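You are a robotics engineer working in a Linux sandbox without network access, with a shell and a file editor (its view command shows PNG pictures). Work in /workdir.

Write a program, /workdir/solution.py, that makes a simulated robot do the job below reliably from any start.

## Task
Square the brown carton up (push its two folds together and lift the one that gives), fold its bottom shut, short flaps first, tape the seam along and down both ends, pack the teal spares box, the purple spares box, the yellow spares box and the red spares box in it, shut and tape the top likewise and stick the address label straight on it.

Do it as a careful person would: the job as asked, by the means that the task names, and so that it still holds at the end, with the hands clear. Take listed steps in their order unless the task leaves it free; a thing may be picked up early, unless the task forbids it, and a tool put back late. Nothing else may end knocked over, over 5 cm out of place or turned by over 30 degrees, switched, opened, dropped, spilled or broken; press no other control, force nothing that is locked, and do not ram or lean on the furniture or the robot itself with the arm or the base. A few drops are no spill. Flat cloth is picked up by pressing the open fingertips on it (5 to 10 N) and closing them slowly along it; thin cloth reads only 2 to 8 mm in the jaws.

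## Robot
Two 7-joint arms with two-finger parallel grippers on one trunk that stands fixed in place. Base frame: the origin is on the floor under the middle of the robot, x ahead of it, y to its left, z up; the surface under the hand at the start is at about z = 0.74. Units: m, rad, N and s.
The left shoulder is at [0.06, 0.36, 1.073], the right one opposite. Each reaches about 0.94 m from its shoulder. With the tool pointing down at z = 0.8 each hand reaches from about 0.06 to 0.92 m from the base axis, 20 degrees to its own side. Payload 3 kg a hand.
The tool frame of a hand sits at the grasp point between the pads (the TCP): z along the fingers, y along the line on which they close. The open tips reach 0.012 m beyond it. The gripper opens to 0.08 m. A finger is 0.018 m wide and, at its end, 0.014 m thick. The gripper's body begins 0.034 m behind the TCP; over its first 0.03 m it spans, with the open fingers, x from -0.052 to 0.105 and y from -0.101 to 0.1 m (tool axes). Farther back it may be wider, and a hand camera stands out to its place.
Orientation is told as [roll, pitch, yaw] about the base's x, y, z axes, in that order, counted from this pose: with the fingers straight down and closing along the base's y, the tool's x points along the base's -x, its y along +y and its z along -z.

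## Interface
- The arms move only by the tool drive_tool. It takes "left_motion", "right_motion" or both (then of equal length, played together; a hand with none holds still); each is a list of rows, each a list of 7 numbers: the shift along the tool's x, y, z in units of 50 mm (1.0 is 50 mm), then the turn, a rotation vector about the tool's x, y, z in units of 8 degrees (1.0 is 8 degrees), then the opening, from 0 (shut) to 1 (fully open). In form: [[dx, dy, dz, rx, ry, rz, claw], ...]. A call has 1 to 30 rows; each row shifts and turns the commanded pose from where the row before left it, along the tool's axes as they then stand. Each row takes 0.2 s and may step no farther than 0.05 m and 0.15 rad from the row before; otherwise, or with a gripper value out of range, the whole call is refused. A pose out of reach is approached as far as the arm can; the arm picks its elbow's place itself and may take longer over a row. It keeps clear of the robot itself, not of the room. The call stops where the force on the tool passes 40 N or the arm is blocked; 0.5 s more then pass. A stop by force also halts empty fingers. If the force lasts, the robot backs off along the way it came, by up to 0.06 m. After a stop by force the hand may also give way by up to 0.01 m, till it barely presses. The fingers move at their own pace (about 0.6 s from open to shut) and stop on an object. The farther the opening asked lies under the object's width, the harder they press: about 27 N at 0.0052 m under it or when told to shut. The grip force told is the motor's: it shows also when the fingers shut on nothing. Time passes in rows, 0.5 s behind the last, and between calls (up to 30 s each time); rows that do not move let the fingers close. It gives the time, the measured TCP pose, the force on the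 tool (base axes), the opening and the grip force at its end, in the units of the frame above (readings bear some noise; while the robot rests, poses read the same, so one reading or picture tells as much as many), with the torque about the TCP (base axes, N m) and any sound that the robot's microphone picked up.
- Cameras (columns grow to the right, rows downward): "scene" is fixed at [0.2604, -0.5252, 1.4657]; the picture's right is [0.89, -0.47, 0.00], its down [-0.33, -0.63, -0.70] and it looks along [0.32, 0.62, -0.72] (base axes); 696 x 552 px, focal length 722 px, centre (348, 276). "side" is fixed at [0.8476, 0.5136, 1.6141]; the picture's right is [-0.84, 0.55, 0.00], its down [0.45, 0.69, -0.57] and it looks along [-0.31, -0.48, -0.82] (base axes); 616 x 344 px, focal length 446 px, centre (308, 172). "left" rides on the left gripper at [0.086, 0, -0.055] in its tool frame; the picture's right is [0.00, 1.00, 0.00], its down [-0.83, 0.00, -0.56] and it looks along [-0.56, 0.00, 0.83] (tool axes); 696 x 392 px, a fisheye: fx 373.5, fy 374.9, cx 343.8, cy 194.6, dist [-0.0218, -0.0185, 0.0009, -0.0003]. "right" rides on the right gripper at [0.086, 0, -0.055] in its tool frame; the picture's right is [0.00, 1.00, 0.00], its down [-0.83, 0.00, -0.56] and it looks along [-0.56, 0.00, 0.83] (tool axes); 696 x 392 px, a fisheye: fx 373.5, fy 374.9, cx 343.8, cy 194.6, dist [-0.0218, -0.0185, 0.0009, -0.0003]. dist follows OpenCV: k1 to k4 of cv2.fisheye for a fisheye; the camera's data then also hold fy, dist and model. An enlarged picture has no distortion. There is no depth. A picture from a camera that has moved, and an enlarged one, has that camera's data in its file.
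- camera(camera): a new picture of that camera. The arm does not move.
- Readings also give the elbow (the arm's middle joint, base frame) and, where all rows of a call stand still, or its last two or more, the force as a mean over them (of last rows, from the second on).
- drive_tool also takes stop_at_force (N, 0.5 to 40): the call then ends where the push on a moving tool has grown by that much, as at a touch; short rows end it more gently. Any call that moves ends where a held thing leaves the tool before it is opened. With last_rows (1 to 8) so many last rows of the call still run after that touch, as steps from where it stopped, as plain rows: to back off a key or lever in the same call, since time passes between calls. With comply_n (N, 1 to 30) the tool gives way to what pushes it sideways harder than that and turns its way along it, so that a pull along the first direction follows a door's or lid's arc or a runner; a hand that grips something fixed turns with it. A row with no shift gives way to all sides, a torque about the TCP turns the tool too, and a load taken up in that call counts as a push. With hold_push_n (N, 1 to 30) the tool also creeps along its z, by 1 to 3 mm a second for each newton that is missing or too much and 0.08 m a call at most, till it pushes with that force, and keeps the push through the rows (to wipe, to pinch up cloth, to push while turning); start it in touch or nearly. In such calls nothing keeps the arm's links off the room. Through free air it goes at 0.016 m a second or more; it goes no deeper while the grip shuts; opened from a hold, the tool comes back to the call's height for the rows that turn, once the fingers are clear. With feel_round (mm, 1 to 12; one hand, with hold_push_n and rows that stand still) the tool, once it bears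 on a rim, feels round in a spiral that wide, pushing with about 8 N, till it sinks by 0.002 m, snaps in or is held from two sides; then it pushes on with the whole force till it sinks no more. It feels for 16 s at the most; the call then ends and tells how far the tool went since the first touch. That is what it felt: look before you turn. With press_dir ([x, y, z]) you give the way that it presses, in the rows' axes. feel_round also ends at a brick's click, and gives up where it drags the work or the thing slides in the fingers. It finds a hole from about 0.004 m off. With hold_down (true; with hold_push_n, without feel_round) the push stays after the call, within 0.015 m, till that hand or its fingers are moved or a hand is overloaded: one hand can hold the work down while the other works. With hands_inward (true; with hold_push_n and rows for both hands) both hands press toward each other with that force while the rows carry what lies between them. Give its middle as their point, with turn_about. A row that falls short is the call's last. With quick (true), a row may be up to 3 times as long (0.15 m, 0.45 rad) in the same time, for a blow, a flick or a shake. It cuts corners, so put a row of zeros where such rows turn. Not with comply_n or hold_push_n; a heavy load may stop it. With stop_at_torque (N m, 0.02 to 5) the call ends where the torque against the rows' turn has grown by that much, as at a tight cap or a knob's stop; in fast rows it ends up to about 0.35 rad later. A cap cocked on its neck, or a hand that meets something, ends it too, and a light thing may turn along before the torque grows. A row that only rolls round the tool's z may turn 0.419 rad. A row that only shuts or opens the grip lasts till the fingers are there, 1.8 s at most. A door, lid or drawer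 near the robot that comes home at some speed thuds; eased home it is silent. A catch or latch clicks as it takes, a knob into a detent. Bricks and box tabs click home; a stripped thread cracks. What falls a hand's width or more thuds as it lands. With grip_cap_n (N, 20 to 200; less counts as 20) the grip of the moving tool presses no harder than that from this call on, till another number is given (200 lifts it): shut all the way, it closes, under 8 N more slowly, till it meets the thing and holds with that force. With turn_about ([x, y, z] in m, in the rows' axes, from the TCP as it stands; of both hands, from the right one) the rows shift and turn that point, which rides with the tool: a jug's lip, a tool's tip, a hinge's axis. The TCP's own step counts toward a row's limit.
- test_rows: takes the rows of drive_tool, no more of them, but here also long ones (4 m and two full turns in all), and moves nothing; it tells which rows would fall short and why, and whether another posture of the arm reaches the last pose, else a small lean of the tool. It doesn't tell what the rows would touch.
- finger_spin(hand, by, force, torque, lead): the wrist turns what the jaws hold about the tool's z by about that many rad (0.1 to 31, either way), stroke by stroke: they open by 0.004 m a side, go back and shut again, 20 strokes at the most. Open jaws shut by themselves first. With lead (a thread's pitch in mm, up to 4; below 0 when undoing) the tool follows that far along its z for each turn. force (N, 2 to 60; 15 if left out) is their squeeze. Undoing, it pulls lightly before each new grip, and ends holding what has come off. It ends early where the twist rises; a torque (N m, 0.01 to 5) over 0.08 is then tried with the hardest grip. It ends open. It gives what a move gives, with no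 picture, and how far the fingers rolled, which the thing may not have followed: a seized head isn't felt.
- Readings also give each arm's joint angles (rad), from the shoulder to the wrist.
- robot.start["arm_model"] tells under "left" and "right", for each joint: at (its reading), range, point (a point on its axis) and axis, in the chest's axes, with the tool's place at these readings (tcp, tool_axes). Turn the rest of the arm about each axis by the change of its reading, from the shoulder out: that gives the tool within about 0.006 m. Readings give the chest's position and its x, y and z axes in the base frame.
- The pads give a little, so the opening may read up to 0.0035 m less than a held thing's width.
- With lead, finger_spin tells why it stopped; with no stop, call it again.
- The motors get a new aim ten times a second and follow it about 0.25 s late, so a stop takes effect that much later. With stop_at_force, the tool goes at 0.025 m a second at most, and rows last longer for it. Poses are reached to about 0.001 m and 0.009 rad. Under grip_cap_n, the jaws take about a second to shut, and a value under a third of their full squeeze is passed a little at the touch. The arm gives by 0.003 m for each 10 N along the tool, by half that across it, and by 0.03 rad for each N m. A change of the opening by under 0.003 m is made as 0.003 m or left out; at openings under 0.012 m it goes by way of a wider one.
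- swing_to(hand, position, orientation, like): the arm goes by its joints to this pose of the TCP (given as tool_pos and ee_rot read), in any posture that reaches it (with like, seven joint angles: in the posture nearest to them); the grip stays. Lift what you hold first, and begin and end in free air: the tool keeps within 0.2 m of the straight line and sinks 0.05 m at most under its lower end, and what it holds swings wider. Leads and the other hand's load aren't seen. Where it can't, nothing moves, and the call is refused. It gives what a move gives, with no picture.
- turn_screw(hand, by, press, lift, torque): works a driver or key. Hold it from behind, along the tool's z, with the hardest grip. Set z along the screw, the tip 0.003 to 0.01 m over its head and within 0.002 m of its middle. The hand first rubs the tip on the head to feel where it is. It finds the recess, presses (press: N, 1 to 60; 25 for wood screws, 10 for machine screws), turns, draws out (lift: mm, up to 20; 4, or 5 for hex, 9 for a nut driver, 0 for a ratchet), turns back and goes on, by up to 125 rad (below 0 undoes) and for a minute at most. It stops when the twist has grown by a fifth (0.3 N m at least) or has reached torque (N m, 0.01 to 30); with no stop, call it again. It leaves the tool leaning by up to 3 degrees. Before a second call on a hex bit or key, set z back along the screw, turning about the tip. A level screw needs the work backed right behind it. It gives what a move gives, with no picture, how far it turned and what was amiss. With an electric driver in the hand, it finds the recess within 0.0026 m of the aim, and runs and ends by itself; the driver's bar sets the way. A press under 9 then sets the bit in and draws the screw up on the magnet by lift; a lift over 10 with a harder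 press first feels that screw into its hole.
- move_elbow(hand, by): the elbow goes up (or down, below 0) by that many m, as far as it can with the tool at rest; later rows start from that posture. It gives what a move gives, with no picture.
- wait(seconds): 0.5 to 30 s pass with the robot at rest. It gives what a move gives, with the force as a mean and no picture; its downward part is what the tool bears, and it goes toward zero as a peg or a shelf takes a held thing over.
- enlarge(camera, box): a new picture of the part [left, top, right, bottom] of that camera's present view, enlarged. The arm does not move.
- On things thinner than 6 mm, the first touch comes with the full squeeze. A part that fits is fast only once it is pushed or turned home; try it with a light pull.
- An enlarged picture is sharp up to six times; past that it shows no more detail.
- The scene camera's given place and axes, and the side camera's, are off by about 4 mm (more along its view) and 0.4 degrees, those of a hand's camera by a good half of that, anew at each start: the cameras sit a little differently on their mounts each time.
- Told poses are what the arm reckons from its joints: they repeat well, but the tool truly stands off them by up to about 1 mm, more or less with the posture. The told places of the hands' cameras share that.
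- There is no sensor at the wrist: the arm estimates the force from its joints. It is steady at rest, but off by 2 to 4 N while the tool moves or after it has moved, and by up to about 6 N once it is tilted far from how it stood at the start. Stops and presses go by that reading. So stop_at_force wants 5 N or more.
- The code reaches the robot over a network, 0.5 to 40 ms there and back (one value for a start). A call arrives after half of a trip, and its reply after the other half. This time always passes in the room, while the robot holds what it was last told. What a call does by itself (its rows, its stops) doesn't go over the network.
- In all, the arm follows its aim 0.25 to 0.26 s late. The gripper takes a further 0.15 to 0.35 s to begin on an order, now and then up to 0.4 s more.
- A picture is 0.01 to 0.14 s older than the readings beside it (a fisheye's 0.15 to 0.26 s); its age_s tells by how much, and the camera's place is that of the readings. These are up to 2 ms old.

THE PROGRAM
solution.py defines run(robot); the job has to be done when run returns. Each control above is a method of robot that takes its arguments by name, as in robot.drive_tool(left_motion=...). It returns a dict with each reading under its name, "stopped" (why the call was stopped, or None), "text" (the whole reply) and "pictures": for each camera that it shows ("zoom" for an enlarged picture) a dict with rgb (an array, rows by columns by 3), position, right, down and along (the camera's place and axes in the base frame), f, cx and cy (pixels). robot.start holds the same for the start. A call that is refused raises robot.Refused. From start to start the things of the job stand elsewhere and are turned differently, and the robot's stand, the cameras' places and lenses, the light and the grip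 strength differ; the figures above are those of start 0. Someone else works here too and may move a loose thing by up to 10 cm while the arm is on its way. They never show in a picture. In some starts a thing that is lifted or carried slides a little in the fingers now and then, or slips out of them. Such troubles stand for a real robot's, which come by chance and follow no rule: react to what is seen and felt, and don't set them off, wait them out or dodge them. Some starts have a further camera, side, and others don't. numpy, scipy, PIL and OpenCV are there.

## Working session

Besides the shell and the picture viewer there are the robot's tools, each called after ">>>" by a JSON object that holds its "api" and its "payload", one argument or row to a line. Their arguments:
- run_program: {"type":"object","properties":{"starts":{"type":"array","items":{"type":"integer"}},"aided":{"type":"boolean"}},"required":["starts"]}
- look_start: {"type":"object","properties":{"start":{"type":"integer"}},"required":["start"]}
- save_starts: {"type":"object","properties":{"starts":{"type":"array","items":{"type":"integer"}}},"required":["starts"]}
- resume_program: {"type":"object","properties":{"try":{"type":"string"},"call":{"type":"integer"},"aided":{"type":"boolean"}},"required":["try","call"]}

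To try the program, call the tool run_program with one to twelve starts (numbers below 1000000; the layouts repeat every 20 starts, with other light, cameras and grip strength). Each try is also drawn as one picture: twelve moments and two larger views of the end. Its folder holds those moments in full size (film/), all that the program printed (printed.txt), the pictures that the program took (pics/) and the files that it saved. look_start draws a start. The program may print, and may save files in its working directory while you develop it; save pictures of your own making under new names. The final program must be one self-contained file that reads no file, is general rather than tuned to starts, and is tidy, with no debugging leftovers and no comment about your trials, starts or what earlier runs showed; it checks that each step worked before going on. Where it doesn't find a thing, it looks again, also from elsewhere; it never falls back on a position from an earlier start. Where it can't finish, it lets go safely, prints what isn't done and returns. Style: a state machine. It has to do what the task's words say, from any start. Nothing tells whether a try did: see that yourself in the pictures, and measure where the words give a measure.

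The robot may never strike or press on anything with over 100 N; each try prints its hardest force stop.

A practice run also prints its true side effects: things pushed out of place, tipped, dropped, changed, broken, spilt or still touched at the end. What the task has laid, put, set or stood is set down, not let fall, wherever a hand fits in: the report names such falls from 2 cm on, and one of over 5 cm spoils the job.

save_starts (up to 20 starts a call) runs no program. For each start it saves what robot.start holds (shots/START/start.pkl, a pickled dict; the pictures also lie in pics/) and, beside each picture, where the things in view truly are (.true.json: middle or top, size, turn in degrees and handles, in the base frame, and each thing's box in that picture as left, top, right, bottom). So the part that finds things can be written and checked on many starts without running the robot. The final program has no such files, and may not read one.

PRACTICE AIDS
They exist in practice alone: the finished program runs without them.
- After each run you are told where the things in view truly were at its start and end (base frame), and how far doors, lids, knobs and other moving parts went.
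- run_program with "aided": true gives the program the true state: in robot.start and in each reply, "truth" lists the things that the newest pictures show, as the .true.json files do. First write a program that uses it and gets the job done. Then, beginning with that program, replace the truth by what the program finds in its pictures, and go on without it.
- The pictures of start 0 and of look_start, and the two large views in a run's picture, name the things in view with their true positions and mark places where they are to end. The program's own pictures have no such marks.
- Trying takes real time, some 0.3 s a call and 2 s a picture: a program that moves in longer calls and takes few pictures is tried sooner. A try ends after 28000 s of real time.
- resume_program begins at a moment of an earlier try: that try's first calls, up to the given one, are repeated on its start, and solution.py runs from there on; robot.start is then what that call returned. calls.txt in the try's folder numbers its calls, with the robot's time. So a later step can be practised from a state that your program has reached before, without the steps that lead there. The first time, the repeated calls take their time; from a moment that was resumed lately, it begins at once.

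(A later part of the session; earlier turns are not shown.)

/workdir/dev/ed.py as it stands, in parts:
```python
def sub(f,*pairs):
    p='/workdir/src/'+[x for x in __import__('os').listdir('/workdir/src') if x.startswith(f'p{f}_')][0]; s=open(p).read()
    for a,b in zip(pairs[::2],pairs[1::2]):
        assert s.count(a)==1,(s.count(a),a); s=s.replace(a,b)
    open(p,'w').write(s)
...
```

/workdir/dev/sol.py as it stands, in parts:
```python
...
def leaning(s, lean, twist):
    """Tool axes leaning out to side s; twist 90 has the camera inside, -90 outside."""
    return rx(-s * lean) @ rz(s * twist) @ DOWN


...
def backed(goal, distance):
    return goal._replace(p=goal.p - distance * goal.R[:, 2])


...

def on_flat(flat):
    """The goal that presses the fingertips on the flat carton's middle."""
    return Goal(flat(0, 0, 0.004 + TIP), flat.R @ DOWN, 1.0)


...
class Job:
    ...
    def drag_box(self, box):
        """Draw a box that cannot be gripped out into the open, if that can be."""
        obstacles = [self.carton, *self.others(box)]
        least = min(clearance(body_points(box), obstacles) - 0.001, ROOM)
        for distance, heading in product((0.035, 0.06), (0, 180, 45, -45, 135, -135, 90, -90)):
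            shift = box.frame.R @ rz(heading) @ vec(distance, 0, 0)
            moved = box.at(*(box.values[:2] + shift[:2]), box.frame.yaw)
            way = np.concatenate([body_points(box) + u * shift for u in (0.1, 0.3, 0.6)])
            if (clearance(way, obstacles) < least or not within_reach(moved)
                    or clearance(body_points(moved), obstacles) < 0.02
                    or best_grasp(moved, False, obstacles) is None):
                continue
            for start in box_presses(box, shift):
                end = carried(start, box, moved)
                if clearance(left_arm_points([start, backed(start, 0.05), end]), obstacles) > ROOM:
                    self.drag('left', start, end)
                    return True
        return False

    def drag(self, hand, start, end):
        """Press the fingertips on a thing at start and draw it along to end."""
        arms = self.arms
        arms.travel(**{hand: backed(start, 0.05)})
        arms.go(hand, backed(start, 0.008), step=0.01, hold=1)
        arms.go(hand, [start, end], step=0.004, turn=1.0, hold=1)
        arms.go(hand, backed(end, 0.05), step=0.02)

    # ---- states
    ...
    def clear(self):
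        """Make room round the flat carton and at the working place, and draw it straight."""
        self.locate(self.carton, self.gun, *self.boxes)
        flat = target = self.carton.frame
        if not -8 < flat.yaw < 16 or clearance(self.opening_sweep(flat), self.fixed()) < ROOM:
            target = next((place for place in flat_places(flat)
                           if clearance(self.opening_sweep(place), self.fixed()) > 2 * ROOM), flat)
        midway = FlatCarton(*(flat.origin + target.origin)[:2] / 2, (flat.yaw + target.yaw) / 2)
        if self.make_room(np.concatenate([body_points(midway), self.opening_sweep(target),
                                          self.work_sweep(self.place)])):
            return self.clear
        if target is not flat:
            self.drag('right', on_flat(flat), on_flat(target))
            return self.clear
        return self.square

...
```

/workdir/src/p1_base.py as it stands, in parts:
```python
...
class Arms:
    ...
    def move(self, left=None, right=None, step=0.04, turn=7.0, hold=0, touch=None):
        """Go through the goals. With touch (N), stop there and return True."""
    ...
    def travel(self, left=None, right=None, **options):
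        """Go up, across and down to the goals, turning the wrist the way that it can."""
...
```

```bash
cd /workdir && sed -n 401,740p src/p5_job.py; cat dev/harness.py
```

```text
        arms.travel(*squaring_approach(self.carton.frame)[0], hold=1)
        for lower in (False, True):
            if not self.still_there(self.carton, self.shoot(*HANDS)):
                return self.clear
            if not lower:
                flat = self.carton.frame
                arms.settle(*HANDS)
                arms.both(squaring_approach(flat)[1:2], hold=1)
        if arms.both(squaring_approach(flat)[2:], step=0.01, hold=1, touch=12):
            return self.clear
        arms.both(squaring_arc(flat, [2]), step=0.003, hold=1)
        arms.both(squaring_arc(flat, np.linspace(2, 20, 13)[1:]), hold=2)
        arms.both(squaring_arc(flat, np.linspace(20, OVERBEND, 27)[1:]), hold=2)
        arms.wait(25)
        arms.wait(25)
        arms.both(squaring_lay_down(flat), hold=2)
        arms.both(squaring_release(flat)[:1], step=0.004, hold=2)
        arms.both(squaring_release(flat)[1:], step=0.02)
        return self.stand_up

    def clasp(self, beside):
        """Press both hands on the carton's long walls; beside(gap) gives their goals."""
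        arms = self.arms
        if arms.both([beside(0.025)], step=0.02, hold=1, touch=12):
            raise Trouble('the hands met something beside the carton')
        arms.both([beside(0.003)], step=0.01, hold=2)
        free = arms.force('left') - arms.force('right')
        arms.both([beside(-0.005)], step=0.002, hold=2)
        if abs((arms.force('left') - arms.force('right') - free) @ self.carton.frame.R[:, 1]) < 4:
            raise Trouble('the carton is not between the hands')

    def shift_carton(self, place):
        """Lift the standing carton a little between both hands and set it down at place."""
        arms, start = self.arms, self.carton.top
        end = Frame(*place.origin[:2], place.yaw, start.origin[2])
        arms.rest(*HANDS)
        arms.both([pair(on_side, start, 0.025, above) for above in (0.16, 0.06)])
        self.clasp(lambda gap: pair(on_side, start, gap))
        arms.both([pair(on_side, between(start, end, u), -0.005, 0.008) for u in np.linspace(0, 1, 7)],
                  step=0.008, turn=3.0, hold=1)
        arms.both([pair(on_side, end, -0.005)], step=0.003, hold=2)
        arms.both([pair(on_side, end, 0.025), pair(on_side, end, 0.025, 0.08)], step=0.012)
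        self.carton.values[:3] = *place.origin[:2], place.yaw

    def turn_over(self, turn, end):
        """Take the carton between both hands and set it down a quarter turn on."""
        arms, start = self.arms, self.carton
        arms.rest(*HANDS)
        arms.both([pair(over_side, start)])
        arms.both([turn.at(start, 0, 0.025, 0.08, max(turn.swing, -20)), turn.at(start, 0, 0.025, 0.06)])
        self.clasp(lambda gap: turn.at(start, 0, gap))
        arms.both(turn.carry(start, end, -0.005), step=0.015, hold=1)
        arms.both([turn.at(end, 90, -0.005)], step=0.003, hold=2)
        arms.both([turn.at(end, 90, 0.025), turn.at(end, 90, 0.03, 0.06)], step=0.012)
        self.carton = end
        arms.both([pair(over_side, end)])

    def stand_up(self):
        """Stand the squared carton on its open top."""
        frame = self.carton.frame
        carton = self.look_at_carton(Carton(frame, lying=True, shut=False),
                                     Carton(frame, lying=False, shut=False),
                                     FlatCarton(*frame.origin[:2], frame.yaw))
        if isinstance(carton, FlatCarton):
            return self.clear
        self.done = 1
        if not carton.lying:
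            return self.spread
        self.turn_over(STAND_UP, self.stages(self.place)[0])
        return self.stand_up

    def spread(self):
        """Bend the long flaps outward, out of the way of the short ones."""
        carton = self.look_at_flaps((0, 0), (88, 20))
        arms, top = self.arms, carton.top
        first = np.clip(carton.flaps[2:].max(), 0, 35)
        self.come_to_carton(*pair(in_long_flap, top, first, 0.01, 0.05))
        angles = np.linspace(-10, -38 if carton.shut else -30, 3)
        arms.both([pair(in_long_flap, top, first, 0.012)]
                  + [pair(in_long_flap, top, angle) for angle in angles], step=0.01, hold=3)
        arms.both([pair(in_long_flap, top, -5, 0.004, above) for above in (0, 0.05)], step=0.02)
        return self.pack if carton.shut else self.fold_short

    def fold_short(self):
        """Fold the short flaps in, well past level, so that they stay down."""
        carton = self.look_at_flaps((0, -12), (88, -12))
        if carton.flaps[2:].max() > -3:
            return self.spread
        arms, top = self.arms, carton.top
        self.come_to_carton(*pair(on_short_flap, top, 0, 0.012, 0.05))
        arms.both([pair(on_short_flap, top, 0, 0.012)], step=0.02)
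        arms.both([pair(on_short_flap, top, a) for a in np.linspace(0, 159, 18)[1:]],
                  step=0.012, hold=2)
        arms.wait(25)
        arms.both([pair(on_short_flap, top, a) for a in np.linspace(159, 70, 10)[1:]], step=0.012)
        arms.both([pair(on_short_flap, top, 70, 0, 0.08)])
        return self.fold_long

    def fold_long(self):
        """Fold the long flaps down over the short ones."""
        carton = self.look_at_flaps((88, -12), (88, 50))
        if carton.flaps[2:].min() > 35:
            return self.tape
        if carton.flaps[:2].min() < 60 or carton.flaps[2:].max() > -3:
            return self.fold_short
        arms, top = self.arms, carton.top
        self.come_to_carton(*pair(on_long_flap, top, -20, 0.014, 0.05))
        arms.both([pair(on_long_flap, top, -20, 0.012)]
                  + [pair(on_long_flap, top, a) for a in np.linspace(-20, 91, 16)],
                  step=0.012, hold=2)
        arms.wait(20)
        arms.both([pair(on_long_flap, top, 91, 0, 0.08)], step=0.01)
        return self.tape

    def tape(self):
        """Tape the seam from the far end to the near one while the left hand holds it shut."""
        carton = self.look_at_flaps((88, 50), (88, 85))
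        if carton.flaps[2:].min() < 35:
            return self.fold_long
        self.done = 5 if carton.shut else 2
        if astray(carton.frame, self.place):
            self.shift_carton(self.place)
            return self.tape
        arms, top = self.arms, carton.top.moved(z=SKIN)
        arms.rest(*HANDS)
        self.take_gun()
        arms.move(viewpoint(top(0.04, -0.18, 0.1), 0.4, top.yaw - 90, 55),
                  [GUN_ALOFT, gun_at(top, 0.06, 0.04, 10, y=-0.18)], hold=1)
        self.check_hold(*self.shoot('left'))
        if abs(self.held.values[0]) > 0.006 or abs(self.held.values[3]) > 8:
            raise Trouble('the tape gun has slid in the fingers')
        arms.travel(left=on_seam(top, 0.08), hold=1)
        if not self.still_there(copy.deepcopy(carton), self.shoot('left')):
            raise Trouble('the carton has moved')
        arms.go('left', on_seam(top, 0.04))
        arms.go('left', on_seam(top, -0.005), step=0.006, hold=2)
        self.tape_far_end(top)
        arms.go('left', [Goal(top(-0.05, 0, 0.05)), Goal(top(-0.04, 0.12, 0.08)), beside_seam(top, 0.03)])
        arms.go('left', beside_seam(top, -0.008), step=0.008, hold=2)
        self.tape_near_end(top)
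        arms.go('left', beside_seam(top, 0.1))
        self.put_down(self.gun_place)
        return self.check_tape

    def roll(self, top, *path, step=0.008):
        """Take the roller along a path of (x, z, slant); True if tape is heard to unwind."""
        self.arms.heard = ''
        self.arms.go('right', [self.held.corrected(gun_at(top, *place)) for place in path],
                     step=step, turn=3.5, hold=2)
        return 'rip' in self.arms.heard

    def tape_far_end(self, top):
        """Press the tape's end onto the far wall and roll up over the edge."""
        arms, r, wall = self.arms, ROLLER_RADIUS, HALF_LENGTH + SKIN
        arms.go('right', [gun_at(top, 0.15, 0.03, 0, y=-0.05), gun_at(top, 0.15, -0.03, 5)])
        self.check_hold()
        self.roll(top, (wall + r + 0.006, -TAPE_LEG, 5))
        for x in wall + r - np.arange(0.005, 0.016, 0.002):
            if self.roll(top, (x, -TAPE_LEG, 5), step=0.004):
                break
        x -= 0.004
        self.roll(top, (x, -TAPE_LEG, 5))
        if not self.roll(top, (x, 0.004, 5)):
            raise Trouble('the tape does not stick to the far wall')
        self.roll(top, (x, r + 0.003, 5), (wall - 0.012, r + 0.003, 5), step=0.004)
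        free = arms.force('right')[2]
        self.roll(top, (wall - 0.014, r - 0.005, 5), step=0.004)
        push = arms.force('right')[2] - free
        self.held.values[0] -= np.clip(push - 12, -10, 10) * 0.0004
        self.roll(top, (wall - 0.018, r - 0.005, 5), (0.07, r - 0.005, 5))

    def tape_near_end(self, top):
        """Roll along the seam and down the near wall, and cut the tape there."""
        r, wall = ROLLER_RADIUS, -HALF_LENGTH - SKIN
        self.check_hold()
        if not self.roll(top, (wall + 0.004, r - 0.005, 5)):
            raise Trouble('the tape does not stick to the seam')
        self.roll(top, *((wall + 0.004, r + 0.001, slant) for slant in np.linspace(5, 72, 11)))
        self.check_hold()
        clear = wall - r - 0.006
        self.roll(top, (wall - 0.009, r + 0.001, 72), (clear, 0.005, 72), (clear, -0.01, 72))
        for x in wall - r + np.arange(0.005, 0.018, 0.003):
            self.roll(top, (x, -0.01, 72), step=0.004)
            if self.roll(top, (x, -TAPE_LEG, 72)):
                break
            self.roll(top, (x - 0.004, -0.01, 72))
        self.roll(top, *((x - 0.009, -TAPE_LEG, slant) for slant in np.linspace(72, 36, 7)))
        for x in x + np.arange(-0.006, 0.009, 0.002):
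            if 'snap' in self.arms.heard:
                break
            self.roll(top, (x, -TAPE_LEG, 36), step=0.004)
        if 'snap' not in self.arms.heard:
            raise Trouble('the tape was not cut')
        self.roll(top, (wall - 0.045, -TAPE_LEG, 36))

    def check_tape(self):
        """See that the flaps stay shut and the tape runs along the seam and down both ends."""
        carton = self.look_at_flaps((88, 85), (88, 50))
        top, views = carton.top.moved(z=SKIN), self.shoot(*HANDS)
        views += self.look(**{hand: viewpoint(top(s * 0.1, 0, -0.02), 0.3, top.yaw - s * 90 - 60, 35)
                              for hand, s in SIDE.items()})
        if carton.flaps[2:].min() < 70 or not tape_shows(views, top):
            print('check_tape: the tape is not as it should be')
            return self.tape
        self.done = 6 if carton.shut else 3
        return self.stick_label if carton.shut else self.lay_down

    def lay_down(self):
        """Turn the carton onto its side."""
        frame = self.carton.frame
        if self.look_at_carton(Carton(frame, False, False, 88, 85), Carton(frame, True, True)).lying:
            return self.set_upright
        lying = self.stages(self.place)[1]
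        if astray(self.carton.frame, lying.frame):
            self.shift_carton(lying.frame)
        else:
            self.turn_over(LAY_DOWN, lying)
        return self.lay_down

    def set_upright(self):
        """Turn the carton onto its taped bottom."""
        frame = self.carton.frame
        if not self.look_at_carton(Carton(frame, True, True), Carton(frame, False, True)).lying:
            return self.spread
        self.turn_over(SET_UPRIGHT, Carton(self.place, lying=False, shut=True))
        return self.set_upright

    def pack(self):
        """See which boxes are in the carton, and fetch the next one."""
        carton = self.look_at_flaps((0, -14))
        self.arms.rest('left')
        view, = self.look(right=viewpoint(carton.frame(z=0.05), 0.36, carton.frame.yaw + 90, 3))
        self.boxes = [box for box in self.boxes if area_inside(view, carton, box) < 0.0005]
        if not self.boxes:
            self.done = 4
            return self.fold_short
        if carton.flaps[2:].max() > -6:
            return self.spread
        self.locate(*self.boxes)
        self.arms.rest('right')
        box = self.boxes[0]
        if best_grasp(box, True, [carton, *self.others(box)]) is None:
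            self.make_room(body_points(carton))
        else:
            self.take_box(box, True, [carton, *self.others(box)])
            self.set_in(box)
        return self.pack

    def set_in(self, box):
        """Lower the held box onto the lower of the two piles in the carton, if it has room there."""
        arms, frame = self.arms, self.carton.frame
        for side in sorted(self.piles, key=self.piles.get):
            R = frame.R @ rz(side * 90) @ ry(PACKING_TILT) @ DOWN
            above, near, lowest = (Goal(frame(0, side * 0.021, z), R, 0.0) for z in (0.26, 0.16, 0.057))
            arms.travel(left=above, hold=1)
            self.check_hold()
            if abs(self.held.values[3]) > 9:
                raise Trouble(f'the {box.colour} box has slid in the fingers')
            if not self.still_there(copy.deepcopy(self.carton), self.shoot('right')):
                raise Trouble('the carton has moved')
            arms.settle('left')
            arms.go('left', near, step=0.02)
            touched = arms.go('left', lowest, step=0.005, hold=2, touch=9)
            reached = arms.pose('left')[0][2] - TABLE + grip_depth(box, True)
            self.piles[side] = reached if touched else self.piles[side] + box.size[2]
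            if reached < PILE_LIMIT:
                arms.go('left', Goal(grip=(box.size[1] + 0.012) / OPENING), hold=3)
                self.held = None
                arms.go('left', Goal(above.p), step=0.02)
                return
            arms.go('left', above, step=0.02)
        raise Trouble(f'the {box.colour} box does not go in')

    def stick_label(self):
        """Peel the label off its feeder, lay it beside the seam and press it on."""
        arms, label = self.arms, self.label
        view = viewpoint(label.frame(z=FEEDER_HEIGHT), 0.24, label.frame.yaw, 15)
        if not self.find(label, self.look(left=view)):
            self.locate(label)
            raise Trouble('the label has moved')
        first, before, under, pinch = label_pinch(label)
        upright = pinching(label.frame.yaw, 90)
        arms.travel(left=Goal(first.p + 0.08 * UP, upright, first.grip))
        arms.go('left', first, hold=1)
        arms.settle('left')
        arms.go('left', [before, under], step=0.01, hold=2)
        arms.go('left', pinch, step=0.004, hold=2)
        arms.go('left', Goal(grip=0.0), hold=4)
        arms.go('left', [Goal(pinch.p + label.frame.R @ vec(x, 0, z)) for x, z in
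                         ((0.005, 0.02), (0.022, 0.05), (0.04, 0.08), (0.04, 0.13))], step=0.008, hold=2)
        face = label.frame.to_base(lattice((-0.01, 0.02, 0.05), (-0.033, 0, 0.033), [FEEDER_HEIGHT]))
        if np.nanmean(share(self.shoot('left'), 'white', face)) > 0.4:
            raise Trouble('the label is still on its feeder')
        if not self.still_there(copy.deepcopy(self.carton), self.shoot('right')):
            top = self.carton.top
            self.find(self.carton, self.look(right=viewpoint(top(), 0.4, top.yaw + 90, 32)))
        spot = self.carton.top.moved(y=LABEL_OFFSET, z=SKIN)
        arms.go('left', [Goal(arms.aim['left'][0] + vec(-0.03, 0, 0.06), upright),
                         Goal(spot(-0.01, 0, 0.16), pinching(spot.yaw, 90)),
                         Goal(spot(-0.005, 0, 0.12), pinching(spot.yaw, 45))], hold=2)
        arms.go('left', [Goal(spot(x, 0, z), pinching(spot.yaw, steep)) for x, z, steep in
                         ((-0.005, 0.085, 45), (-0.015, 0.07, 45), (-0.026, 0.052, 46),
                          (-0.034, 0.038, 48))], step=0.005, hold=2)
        R = spot.R @ rx(10) @ ry(22) @ rz(170) @ DOWN
        touching = spot(0.046, 0, 0.009 * sin(22) + 0.014 * sin(10)) - TIP * R[:, 2]
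        away = Goal(spot(0.13, -0.12, 0.13), rz(160) @ DOWN, 0.0)
        arms.travel(right=away)
        arms.go('right', [Goal(spot(0.1, 0, 0.06), R), Goal(touching + 0.02 * UP)], hold=1)
        arms.go('right', Goal(touching - 0.004 * UP), step=0.004, hold=2)
        arms.go('left', Goal(spot(-0.03, 0, 0.04), grip=0.15), hold=3)
        arms.go('left', Goal(spot(-0.065, 0, 0.045)), step=0.003, hold=2)
        arms.go('left', Goal(spot(-0.104, 0.02, 0.1)))
        arms.go('right', [Goal(spot(0.06, 0, 0.05)), away])
        arms.rest('right')
        arms.travel(left=Goal(spot(0.04, 0, 0.04), spot.R @ DOWN, 0.0))
        for x in (0.04, 0.0, -0.04):
            arms.go('left', [Goal(spot(x, 0, 0.03)), Goal(spot(x, 0, TIP - 0.004))], step=0.006, hold=2)
            arms.go('left', Goal(spot(x, 0, 0.04)), step=0.01)
        return self.finish

    def finish(self):
        """See that the label sticks straight, and leave the gun where it was found."""
        top = self.carton.top
        stuck = Label(*top(y=LABEL_OFFSET)[:2], top.yaw)
        stuck.base = top.origin[2] + SKIN - FEEDER_HEIGHT
        fit([stuck], self.look(left=viewpoint(top(), 0.3, top.yaw, 10)), reaches=(24, 12, 6, 3))
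        if stuck.support > SURE and abs(stuck.frame.yaw - top.yaw) < 5:
            self.done = 7
        if self.parked or self.gun.dropped:
            self.arms.rest('left')
            self.shift_gun(-self.parked)
        return None


def run(robot):
    Job(robot).run()
"""dev wrapper: logging, truth comparison, checkpoints"""
import sys,os,pickle,time,builtins,traceback,json
sys.path.insert(0,'/workdir/dev')
import sol
from sol import *
np.set_printoptions(precision=4,suppress=True,linewidth=220)
LOG=open('log.txt','a',buffering=1)
def log(*a): builtins.print(*a,file=LOG)
sol.print=lambda *a: (log('!!',*a),builtins.print(*a))
def r(v,n=3): return str(np.round(v,n).tolist()).replace(', ',' ')
WATCH=(); WATCHCAM=('scene',)
def watch(s,rep):
    T=s.T; f=vec(*T['brown carton']['centre']); out=f"carton{r(f)} {T['brown carton']['yaw']}/{T['brown carton'].get('tilt')}"
    g=s.fresh.get('red tape gun')
    if g:
        R=Rotation.from_euler('xyz',rep['right_ee_rot']).as_matrix(); p=vec(*rep['right_tool_pos'])
        out+=f" gun{r((vec(*g['centre'])-p)@R*1e3,0)} h{r((vec(*g['handles'][0])-p)@R*1e3,0)} w{rep['right_grip_width']} g{rep['right_gripper_force']} F{r(rep['right_force'],0)}"
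    return out
class Spy:
    def __init__(s,robot,n=0): s._r=robot; s.start=robot.start; s.Refused=robot.Refused; s.n=n; s.T={}; s.fresh={}; s.t=robot.start['time']; s.calls=open('trace.txt','a',buffering=1); s.note(robot.start)
    def note(s,rep):
        if rep.get('truth'):
            s.fresh={t['name']:t for t in rep['truth']}; s.T.update(s.fresh)
    def __getattr__(s,name):
        def f(**kw):
            if LIMIT and s.n>=LIMIT: raise Stop()
            rep=getattr(s._r,name)(**kw); s.n+=1; s.note(rep); s.t=rep.get('time',s.t)
            if name!='camera':
                fr=[x for x in traceback.extract_stack() if x.filename.endswith('sol.py') and x.name not in('move','go','both','run','travel','<lambda>')]
                hs=[h for h in HANDS if h+'_motion' in kw or kw.get('hand')==h] or HANDS
                heard=[l[7:] for l in rep['text'].split('\n') if l.startswith('heard')]
                line=f"{s.n} {s.t:.0f}s {'>'.join(f'{x.name}:{x.lineno}' for x in fr[-2:])} "+' '.join(f"{h[0].upper()}{r(rep[h+'_tool_pos'])} F{r(rep[h+'_force'],1)} T{r(rep[h+'_wrist_torque'],2)} w{rep[h+'_grip_width']} g{rep[h+'_gripper_force']} q{r(rep[h+'_joint angles'],1)} el{r(rep[h+'_elbow'],2)}" for h in hs)+f" {heard or ''} {rep['stopped'] or ''}"
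                s.calls.write(line+'\n')
                odd=[x for x in heard if set(x.replace(',',' ').split())-{'rip'}]
                if rep['stopped'] or odd or 'out of reach' in rep['text']: log('   ',s.n,f"{fr[-1].name}:{fr[-1].lineno}",name,odd or '',(rep['stopped'] or '')[:100],[l[:150] for l in rep['text'].split('\n') if 'out of reach' in l] or '')
                if WATCH and fr[-1].name in WATCH:
                    for cam in WATCHCAM: q=s._r.camera(camera=cam); s.note(q)
                    s.n+=len(WATCHCAM); log('   W',s.n,fr[-1].name,watch(s,rep))
                if rep['left_elbow'][1]>0.45: log('    elbow',s.n,rep['left_elbow'])
            return rep
        return f
def name(t): return t.colour if isinstance(t,Box) else type(t).__name__+('' if not isinstance(t,Carton) else '/'+'SL'[t.lying]+'os'[t.shut])
def versus(t,T):
    try:
        if isinstance(t,FlatCarton): c=T['brown carton']; yaw=c['yaw']+90; P=vec(*c['centre'])+rz(yaw)@vec(0,-.08,0); per=360
        elif isinstance(t,Carton):
            f=vec(*T['brown carton']['centre']); k=T.get('brown carton back wall'); fl=' '.join(''.join(w[0] for w in n.split()[2:4])+f"={v['now']:.0f}" for n,v in T.items() if 'now' in v and 'carton' in n and abs(v['now'])>.5)
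            if k is None: return f" true front {r(f)} yaw {T['brown carton']['yaw']} {fl}"
            P=(f+k['centre'])/2; return f" err{r((t.values[:2]-P[:2])*1e3,1)} z{P[2]:.3f} yaw {T['brown carton']['yaw']} {fl}"
        elif isinstance(t,Box): c=T[t.colour+' spares box']; yaw=c['yaw']+90; P=vec(*c['centre']); per=90 if t.colour=='yellow' else 180
        elif isinstance(t,Label): c=T['address label']; yaw=c['yaw']+90; P=vec(*c['centre']); per=360
        elif isinstance(t,Gun): c=T['red tape gun']; yaw=c['yaw']; P=vec(*c['centre']); per=360
        else: return ''
        return f" err{r([*((t.values[:2]-P[:2])*1e3),wrap(t.values[2]-yaw,per)],1)}"
    except KeyError: return ''
def desc(t,T): return f"{name(t)}{r(t.values[:2])} {r(t.values[2:],0 if len(t.values)>3 else 1)} s{t.support:.2f}{versus(t,T)}"
_ai=sol.area_inside
def _area(v,c,b):
    a=_ai(v,c,b); log('      area',b.colour,round(a*1e6)); return a
sol.area_inside=_area
_fit=sol.fit
def _f(things,*a,**k):
    _fit(things,*a,**k)
    if sys._getframe(1).f_code.co_name=='finish': log('      LABEL',desc(things[0],{}))
sol.fit=_f
_tw=sol.twist
def _twist(h,g):
    t=_tw(h,g)
    if sys._getframe(1).f_code.co_name=='travel' and abs(t-easy_yaw(h,g[0]))>150: log('      TWIST',h,round(t),round(t-easy_yaw(h,g[0])),[f'{x.name}:{x.lineno}' for x in traceback.extract_stack()[-5:-2]])
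    return t
sol.twist=_twist
class Stop(BaseException): pass
STATES=[n for n,f in vars(Job).items() if callable(f)]; STATES=STATES[STATES.index('survey'):]
class DevJob(Job):
    until=None
    def shoot(s,*hands):
        v=Job.shoot(s,*hands[:1]); s.T=dict(s.robot.fresh)
        for h in hands[1:]: v+=Job.shoot(s,h); s.T.update(s.robot.fresh)
        for i,(h,x) in enumerate(zip(hands,v)): pickle.dump((x.picture,s.eyes[h].values.copy(),s.eyes[h].grey,s.arms.pose(h),s.arms.width(h),s.T),open(f'view{s.robot.n-len(hands)+i+1:03d}.pkl','wb')) if SAVE else 0
        return v
    def find(s,t,views):
        ok=Job.find(s,t,views); v=versus(t,s.T)
        if not ok and sys._getframe(1).f_code.co_name!='look_at_carton' or ok and (isinstance(t,Carton) or t.support<0.75): log('    ',s.robot.n,'find' if ok else 'MISS',desc(t,s.T if ok else {}))
        return ok
    def still_there(s,t,views):
        ok=Job.still_there(s,t,views); log('    ',s.robot.n,'near' if ok else 'MOVED',desc(t,s.T)); return ok
    def check_hold(s,*views):
        Job.check_hold(s,*views); h=s.held; e=''
        t=s.T.get('red tape gun' if isinstance(h.thing,Gun) else h.thing.colour+' spares box')
        if t:
            c=h.thing.frame(z=h.thing.size[2]/2) if isinstance(h.thing,Box) else h.thing.frame(0,0,.029)
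            e=f"true{r(((vec(*t['centre'])-h.pose[0])@h.pose[1]-(c-h.grasp.p)@h.grasp.R)*1e3,0)} tilt{t.get('tilt')}"
        log('    ',s.robot.n,'SLID' if abs(h.values[3])>5 or abs(h.values[:3]).max()>.006 or h.support<.6 else 'held',name(h.thing),r(h.values*[1e3,1e3,1e3,1,1],1),f's{h.support:.2f}',e)
    def choose_place(s):
        p=Job.choose_place(s); log('     place',r(p.origin[:2]),*[r(e.values*[1e3,1e3,1e3,1,1,1],1) for e in s.eyes.values()],desc(s.leaflet,{})); return p
def wrapstate(n):
    def f(s,*a,**k):
        if not a and not k and sys._getframe(1).f_code.co_name=='run':
            log(f'[{s.robot.n}|{s.robot.t:.0f}s] {n}')
            d={k:v for k,v in vars(s).items() if k not in('robot','arms','survey')}; pickle.dump((n,d,s.arms.aim,s.arms.grip),open(f'ck{s.robot.n:03d}.pkl','wb'))
            if n==s.until: raise Stop()
        return getattr(Job,n)(s,*a,**k)
    f.__name__=n; return f
for n in STATES: setattr(DevJob,n,wrapstate(n))
SAVE=True
def main(robot,ck=None,until=None,state=None,watch=(),cams=('scene',),limit=None):
    global WATCH,WATCHCAM,LIMIT; WATCH=watch; WATCHCAM=cams; LIMIT=limit
    if isinstance(ck,(int,tuple)):
        import glob,re
        c=[]
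        for run in (ck if isinstance(ck,tuple) else (ck,)):
          for f in glob.glob(f'/workdir/runs/{run:03d}_*/log.txt'):
            for m in re.finditer(r'^\[(\d+)\|(\d+)s\]',open(f).read(),re.M):
                if abs(int(m[2])-robot.start['time'])<40:
                    p=f'{os.path.dirname(f)}/ck{int(m[1]):03d}.pkl'; a=pickle.load(open(p,'rb'))[2]
                    c.append((abs(int(m[2])-robot.start['time'])*.001+sum(np.linalg.norm(a[h][0]-robot.start[h+'_tool_pos']) for h in HANDS),p))
        ck=min(c)[1]; log('from',ck,sorted(c)[:2])
    n=int(ck[-7:-4]) if ck else 0
    job=DevJob(Spy(robot,n)); job.until=until
    if ck:
        st,d,job.arms.aim,job.arms.grip=pickle.load(open(ck,'rb')); vars(job).update(d); job.survey=getattr(job,state or st)
    try: job.run()
    except Stop: pass
    except Exception: log(traceback.format_exc()); raise
    log('END done',job.done,{k:v for k,v in job.visits.items() if v>2},f'{job.robot.t:.0f}s')
```

```bash
cd /workdir/dev && cat ed.py && python3 - <<'E'
from ed import *
sub(4,'''def on_flat(flat):
    """The goal that presses the fingertips on the flat carton's middle."""
    return Goal(flat(0, 0, 0.004 + TIP), flat.R @ DOWN, 1.0)
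''','''def on_flat(s, flat):
    """Fingertips pressed on one half of the flat carton."""
    R = flat.R @ leaning(s, 10, -90)
    return Goal(flat(0, s * 0.085, 0.003) - R @ FINGER_EDGE, R, 0.5)
''')
sub(5,'''                    self.drag('left', start, end)
''','''                    self.drag(left=[start, end])
''','''    def drag(self, hand, start, end):
        """Press the fingertips on a thing at start and draw it along to end."""
        arms = self.arms
        arms.travel(**{hand: backed(start, 0.05)})
        arms.go(hand, backed(start, 0.008), step=0.01, hold=1)
        arms.go(hand, [start, end], step=0.004, turn=1.0, hold=1)
        arms.go(hand, backed(end, 0.05), step=0.02)
''','''    def drag(self, **ways):
        """Press the fingertips on a thing and draw it along; each hand has a list of goals."""
        def short_of(k, distance):
            return {hand: backed(way[k], distance) for hand, way in ways.items()}
        self.arms.travel(**short_of(0, 0.05))
        self.arms.move(**short_of(0, 0.008), step=0.01, hold=1)
        self.arms.move(**ways, step=0.004, turn=1.0, hold=1)
        self.arms.move(**short_of(-1, 0.05), step=0.02)
''','''            self.drag('right', on_flat(flat), on_flat(target))
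''','''            self.drag(**{hand: [on_flat(s, flat), on_flat(s, target)] for hand, s in SIDE.items()})
''')
E
cd ..; dev/S "until='square'"; cat dev/B
```

```text
def sub(f,*pairs):
    p='/workdir/src/'+[x for x in __import__('os').listdir('/workdir/src') if x.startswith(f'p{f}_')][0]; s=open(p).read()
    for a,b in zip(pairs[::2],pairs[1::2]):
        assert s.count(a)==1,(s.count(a),a); s=s.replace(a,b)
    open(p,'w').write(s)
def between(f,a,b,new):
    p='/workdir/src/'+[x for x in __import__('os').listdir('/workdir/src') if x.startswith(f'p{f}_')][0]; s=open(p).read()
    assert s.count(a)==1,(s.count(a),a); i=s.index(a); j=s.index(b,i+1) if b else len(s); open(p,'w').write(s[:i]+new+s[j:])
#!/bin/bash
# brief log of the last N runs: troubles, misses, odd finds
cd /workdir; for d in $(ls -d runs/* | tail -${1:-1}); do echo "== $d $(grep -c . $d/trace.txt)"; awk '/^\[/{st=$0;next} /MISS (Carton\/So|Flat)/&&st~/stand_up/{next} /!!|END|MISS|MOVED|stopped|reach|elbow|Trace|Error|\[.[a-r]|\[.[t-z]|SLID|TWIST|LABEL/{ if(st!=last){printf "%s\n",st;last=st}; print substr($0,1,170)}' $d/log.txt | head -${2:-25}; done
```

>>> {"api": "run_program", "payload": {
  "starts": [30,28,32],
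  "aided": true
}}

```text
start 30: the program ran to its end; ended at 60 s after 38 calls; force stops 0; side effects: none; picture: runs/092_start30/film.png
truly, at the start (base frame, m): brown carton middle [0.564, -0.034, 0.742], turned -108.0 degrees; teal spares box middle [0.46, 0.34, 0.76], turned -155.0 degrees; brown carton inside top [0.522, -0.021, 0.823], turned -108.0 degrees; purple spares box middle [0.535, 0.157, 0.761], turned -70.0 degrees; yellow spares box middle [0.52, 0.247, 0.756], turned 74.0 degrees; red spares box middle [0.627, 0.211, 0.752], turned 35.0 degrees; address label middle [0.762, 0.143, 0.815], turned -92.0 degrees; brown carton back wall middle [0.516, -0.187, 0.751], turned to 178.0 degrees (shut 90.0, open 0.0); brown carton back top flap middle [0.603, -0.214, 0.751], turned to 0.0 degrees (shut 90.0, open 0.0); brown carton right top flap middle [0.59, -0.242, 0.745], turned to -0.0 degrees (shut 90.0, open 0.0); brown carton back bottom flap middle [0.429, -0.159, 0.751], turned to 0.0 degrees (shut 90.0, open 0.0); brown carton left wall middle [0.574, -0.005, 0.748], turned to 2.0 degrees (shut 90.0, open 0.0); brown carton front top flap middle [0.651, -0.062, 0.742], turned to 0.0 degrees (shut 90.0, open 0.0); brown carton left top flap middle [0.657, -0.032, 0.748], turned to 0.0 degrees (shut 90.0, open 0.0); brown carton front bottom flap middle [0.477, -0.006, 0.742], turned to 0.0 degrees (shut 90.0, open 0.0); brown carton left bottom flap middle [0.49, 0.021, 0.748], turned to 0.0 degrees (shut 90.0, open 0.0)
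truly, at the end (base frame, m): brown carton middle [0.548, -0.031, 0.742], turned -95.0 degrees; teal spares box middle [0.46, 0.34, 0.76], turned -155.0 degrees; brown carton inside top [0.503, -0.027, 0.823], turned -95.0 degrees; purple spares box middle [0.535, 0.157, 0.761], turned -70.0 degrees; yellow spares box middle [0.52, 0.247, 0.756], turned 74.0 degrees; red spares box middle [0.627, 0.211, 0.752], turned 35.0 degrees; address label middle [0.762, 0.143, 0.815], turned -92.0 degrees; brown carton back wall middle [0.534, -0.19, 0.751], turned to 178.0 degrees (shut 90.0, open 0.0); brown carton right top flap middle [0.618, -0.228, 0.745], turned to 0.0 degrees (shut 90.0, open 0.0); brown carton back top flap middle [0.625, -0.198, 0.751], turned to 0.0 degrees (shut 90.0, open 0.0); brown carton back bottom flap middle [0.443, -0.182, 0.751], turned to 0.0 degrees (shut 90.0, open 0.0); red tape gun middle [0.628, -0.471, 0.769], turned -4.0 degrees; label feeder middle [0.788, 0.142, 0.777], turned -92.0 degrees; brown carton front top flap middle [0.639, -0.039, 0.742], turned to 0.1 degrees (shut 90.0, open 0.0)
truly, parts that move: brown carton back wall turns from 90 (shut) to 0 (open) degrees: 178 at the start, 178 to 178 on the way, 178 at the end; brown carton back top flap turns from 90 (shut) to 0 (open) degrees: 0 at the start, 0 to 0 on the way, 0 at the end; brown carton right top flap turns from 90 (shut) to 0 (open) degrees: -0 at the start, -0 to -0 on the way, 0 at the end; brown carton back bottom flap turns from 90 (shut) to 0 (open) degrees: 0 at the start, 0 to 0 on the way, 0 at the end; brown carton left wall turns from 90 (shut) to 0 (open) degrees: 2 at the start, 2 to 2 on the way, 2 at the end; brown carton front top flap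 turns from 90 (shut) to 0 (open) degrees: 0 at the start, 0 to 0.1 on the way, 0.1 at the end; brown carton left top flap turns from 90 (shut) to 0 (open) degrees: 0 at the start, 0 to 0 on the way, 0 at the end; brown carton front bottom flap turns from 90 (shut) to 0 (open) degrees: 0 at the start, 0 to 0.1 on the way, 0.1 at the end

start 28: the program ran to its end; ended at 687 s after 404 calls; force stops 0; side effects: teal spares box was let fall 3 cm into its place; picture: runs/092_start28/film.png
truly, at the start (base frame, m): teal spares box middle [0.579, 0.383, 0.76], turned -154.0 degrees; brown carton inside top [0.572, 0.166, 0.823], turned -99.0 degrees; purple spares box middle [0.432, 0.288, 0.761], turned 72.0 degrees; yellow spares box middle [0.478, 0.367, 0.756], turned 162.0 degrees; red spares box middle [0.516, 0.542, 0.752], turned -123.0 degrees; address label middle [0.698, 0.419, 0.815], turned -102.0 degrees; brown carton back top flap middle [0.681, -0.013, 0.751], turned to 0.0 degrees (shut 90.0, open 0.0); brown carton back wall middle [0.591, 0.001, 0.751], turned to 178.0 degrees (shut 90.0, open 0.0); brown carton right top flap middle [0.672, -0.042, 0.745], turned to -0.0 degrees (shut 90.0, open 0.0); brown carton right wall middle [0.586, -0.028, 0.745], turned to 2.0 degrees (shut 90.0, open 0.0); brown carton front top flap middle [0.706, 0.145, 0.742], turned to 0.0 degrees (shut 90.0, open 0.0); brown carton back bottom flap middle [0.501, 0.016, 0.751], turned to 0.0 degrees (shut 90.0, open 0.0); carton leaflet middle [0.892, 0.074, 0.873], turned -100.0 degrees; brown carton left top flap middle [0.707, 0.175, 0.748], turned to 0.0 degrees (shut 90.0, open 0.0); brown carton left wall middle [0.621, 0.189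, 0.748], turned to 2.0 degrees (shut 90.0, open 0.0); brown carton right bottom flap middle [0.5, -0.014, 0.745], turned to -0.0 degrees (shut 90.0, open 0.0)
truly, at the end (base frame, m): brown carton middle [0.616, 0.159, 0.742], turned -99.0 degrees; teal spares box middle [0.538, 0.465, 0.76], turned -154.0 degrees; brown carton inside top [0.572, 0.166, 0.823], turned -99.0 degrees; purple spares box middle [0.432, 0.288, 0.761], turned 72.0 degrees; yellow spares box middle [0.48, 0.38, 0.756], turned 90.0 degrees; red spares box middle [0.516, 0.542, 0.752], turned -123.0 degrees; address label middle [0.698, 0.419, 0.815], turned -102.0 degrees; red tape gun middle [0.575, -0.376, 0.769], turned 19.0 degrees; brown carton left bottom flap middle [0.535, 0.203, 0.748], turned to 0.0 degrees (shut 90.0, open 0.0); brown carton left wall middle [0.621, 0.189, 0.748], turned to 2.0 degrees (shut 90.0, open 0.0); brown carton front bottom flap middle [0.526, 0.174, 0.742], turned to 0.0 degrees (shut 90.0, open 0.0); label feeder middle [0.724, 0.414, 0.777], turned -102.0 degrees; brown carton left top flap middle [0.707, 0.175, 0.748], turned to 0.0 degrees (shut 90.0, open 0.0); brown carton front top flap middle [0.706, 0.145, 0.742], turned to 0.0 degrees (shut 90.0, open 0.0); brown carton right wall middle [0.586, -0.028, 0.745], turned to 2.0 degrees (shut 90.0, open 0.0); brown carton back bottom flap middle [0.501, 0.016, 0.751], turned to 0.0 degrees (shut 90.0, open 0.0)
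truly, parts that move: brown carton back top flap turns from 90 (shut) to 0 (open) degrees: 0 at the start, 0 to 0 on the way, 0 at the end; brown carton back wall turns from 90 (shut) to 0 (open) degrees: 178 at the start, 178 to 178 on the way, 178 at the end; brown carton right top flap turns from 90 (shut) to 0 (open) degrees: -0 at the start, -0 to -0 on the way, -0 at the end; brown carton right wall turns from 90 (shut) to 0 (open) degrees: 2 at the start, 2 to 2 on the way, 2 at the end; brown carton front top flap turns from 90 (shut) to 0 (open) degrees: 0 at the start, 0 to 0 on the way, 0 at the end; brown carton back bottom flap turns from 90 (shut) to 0 (open) degrees: 0 at the start, 0 to 0 on the way, 0 at the end; brown carton left top flap turns from 90 (shut) to 0 (open) degrees: 0 at the start, 0 to 0 on the way, 0 at the end; brown carton left wall turns from 90 (shut) to 0 (open) degrees: 2 at the start, 2 to 2 on the way, 2 at the end
clear: stopped in row 6 (left hand): the held thing left the tool; the commanded pose is now the measured one
letting go: the left hand has lost what it held
Not done: square the carton up, fold its bottom shut, tape its bottom, pack the boxes, fold its top shut, tape its top, stick the label on

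start 32: the program ran to its end; ended at 56 s after 37 calls; force stops 0; side effects: none; picture: runs/092_start32/film.png
truly, at the start (base frame, m): brown carton middle [0.523, -0.035, 0.742], turned -90.0 degrees; teal spares box middle [0.401, 0.171, 0.76], turned 20.0 degrees; brown carton inside top [0.478, -0.035, 0.823], turned -90.0 degrees; purple spares box middle [0.551, 0.214, 0.761], turned 110.0 degrees; yellow spares box middle [0.401, 0.345, 0.756], turned -150.0 degrees; red spares box middle [0.631, 0.319, 0.752], turned 86.0 degrees; address label middle [0.68, 0.215, 0.815], turned -90.0 degrees; brown carton back top flap middle [0.614, -0.195, 0.751], turned to 0.0 degrees (shut 90.0, open 0.0); brown carton front top flap middle [0.614, -0.035, 0.742], turned to 0.0 degrees (shut 90.0, open 0.0); brown carton left top flap middle [0.61, -0.005, 0.748], turned to 0.0 degrees (shut 90.0, open 0.0); brown carton back wall middle [0.523, -0.195, 0.751], turned to 178.0 degrees (shut 90.0, open 0.0); brown carton right top flap middle [0.611, -0.225, 0.745], turned to -0.0 degrees (shut 90.0, open 0.0); brown carton left wall middle [0.523, -0.005, 0.748], turned to 2.0 degrees (shut 90.0, open 0.0); brown carton right wall middle [0.523, -0.225, 0.745], turned to 2.0 degrees (shut 90.0, open 0.0); brown carton back bottom flap middle [0.432, -0.195, 0.751], turned to 0.0 degrees (shut 90.0, open 0.0); brown carton front bottom flap middle [0.432, -0.035, 0.742], turned to 0.0 degrees (shut 90.0, open 0.0)
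truly, at the end (base frame, m): brown carton middle [0.523, -0.035, 0.742], turned -90.0 degrees; teal spares box middle [0.401, 0.171, 0.76], turned 20.0 degrees; brown carton inside top [0.478, -0.035, 0.823], turned -90.0 degrees; purple spares box middle [0.551, 0.214, 0.761], turned 110.0 degrees; yellow spares box middle [0.401, 0.345, 0.756], turned -150.0 degrees; red spares box middle [0.597, 0.321, 0.752], turned 86.0 degrees; address label middle [0.68, 0.215, 0.815], turned -90.0 degrees; red tape gun middle [0.554, -0.441, 0.769], turned 10.0 degrees; brown carton right wall middle [0.523, -0.225, 0.745], turned to 2.0 degrees (shut 90.0, open 0.0); brown carton back wall middle [0.523, -0.195, 0.751], turned to 178.0 degrees (shut 90.0, open 0.0); brown carton right top flap middle [0.611, -0.225, 0.745], turned to -0.0 degrees (shut 90.0, open 0.0); brown carton back top flap middle [0.614, -0.195, 0.751], turned to 0.0 degrees (shut 90.0, open 0.0); label feeder middle [0.706, 0.215, 0.777], turned -90.0 degrees; brown carton right bottom flap middle [0.436, -0.225, 0.745], turned to -0.0 degrees (shut 90.0, open 0.0); brown carton back bottom flap middle [0.432, -0.195, 0.751], turned to 0.0 degrees (shut 90.0, open 0.0); brown carton front top flap middle [0.614, -0.035, 0.742], turned to 0.0 degrees (shut 90.0, open 0.0)
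truly, parts that move: brown carton back top flap turns from 90 (shut) to 0 (open) degrees: 0 at the start, 0 to 0 on the way, 0 at the end; brown carton front top flap turns from 90 (shut) to 0 (open) degrees: 0 at the start, 0 to 0 on the way, 0 at the end; brown carton left top flap turns from 90 (shut) to 0 (open) degrees: 0 at the start, 0 to 0 on the way, 0 at the end; brown carton back wall turns from 90 (shut) to 0 (open) degrees: 178 at the start, 178 to 178 on the way, 178 at the end; brown carton right top flap turns from 90 (shut) to 0 (open) degrees: -0 at the start, -0 to -0 on the way, -0 at the end; brown carton left wall turns from 90 (shut) to 0 (open) degrees: 2 at the start, 2 to 2 on the way, 2 at the end; brown carton right wall turns from 90 (shut) to 0 (open) degrees: 2 at the start, 2 to 2 on the way, 2 at the end; brown carton back bottom flap turns from 90 (shut) to 0 (open) degrees: 0 at the start, 0 to 0 on the way, 0 at the end
```

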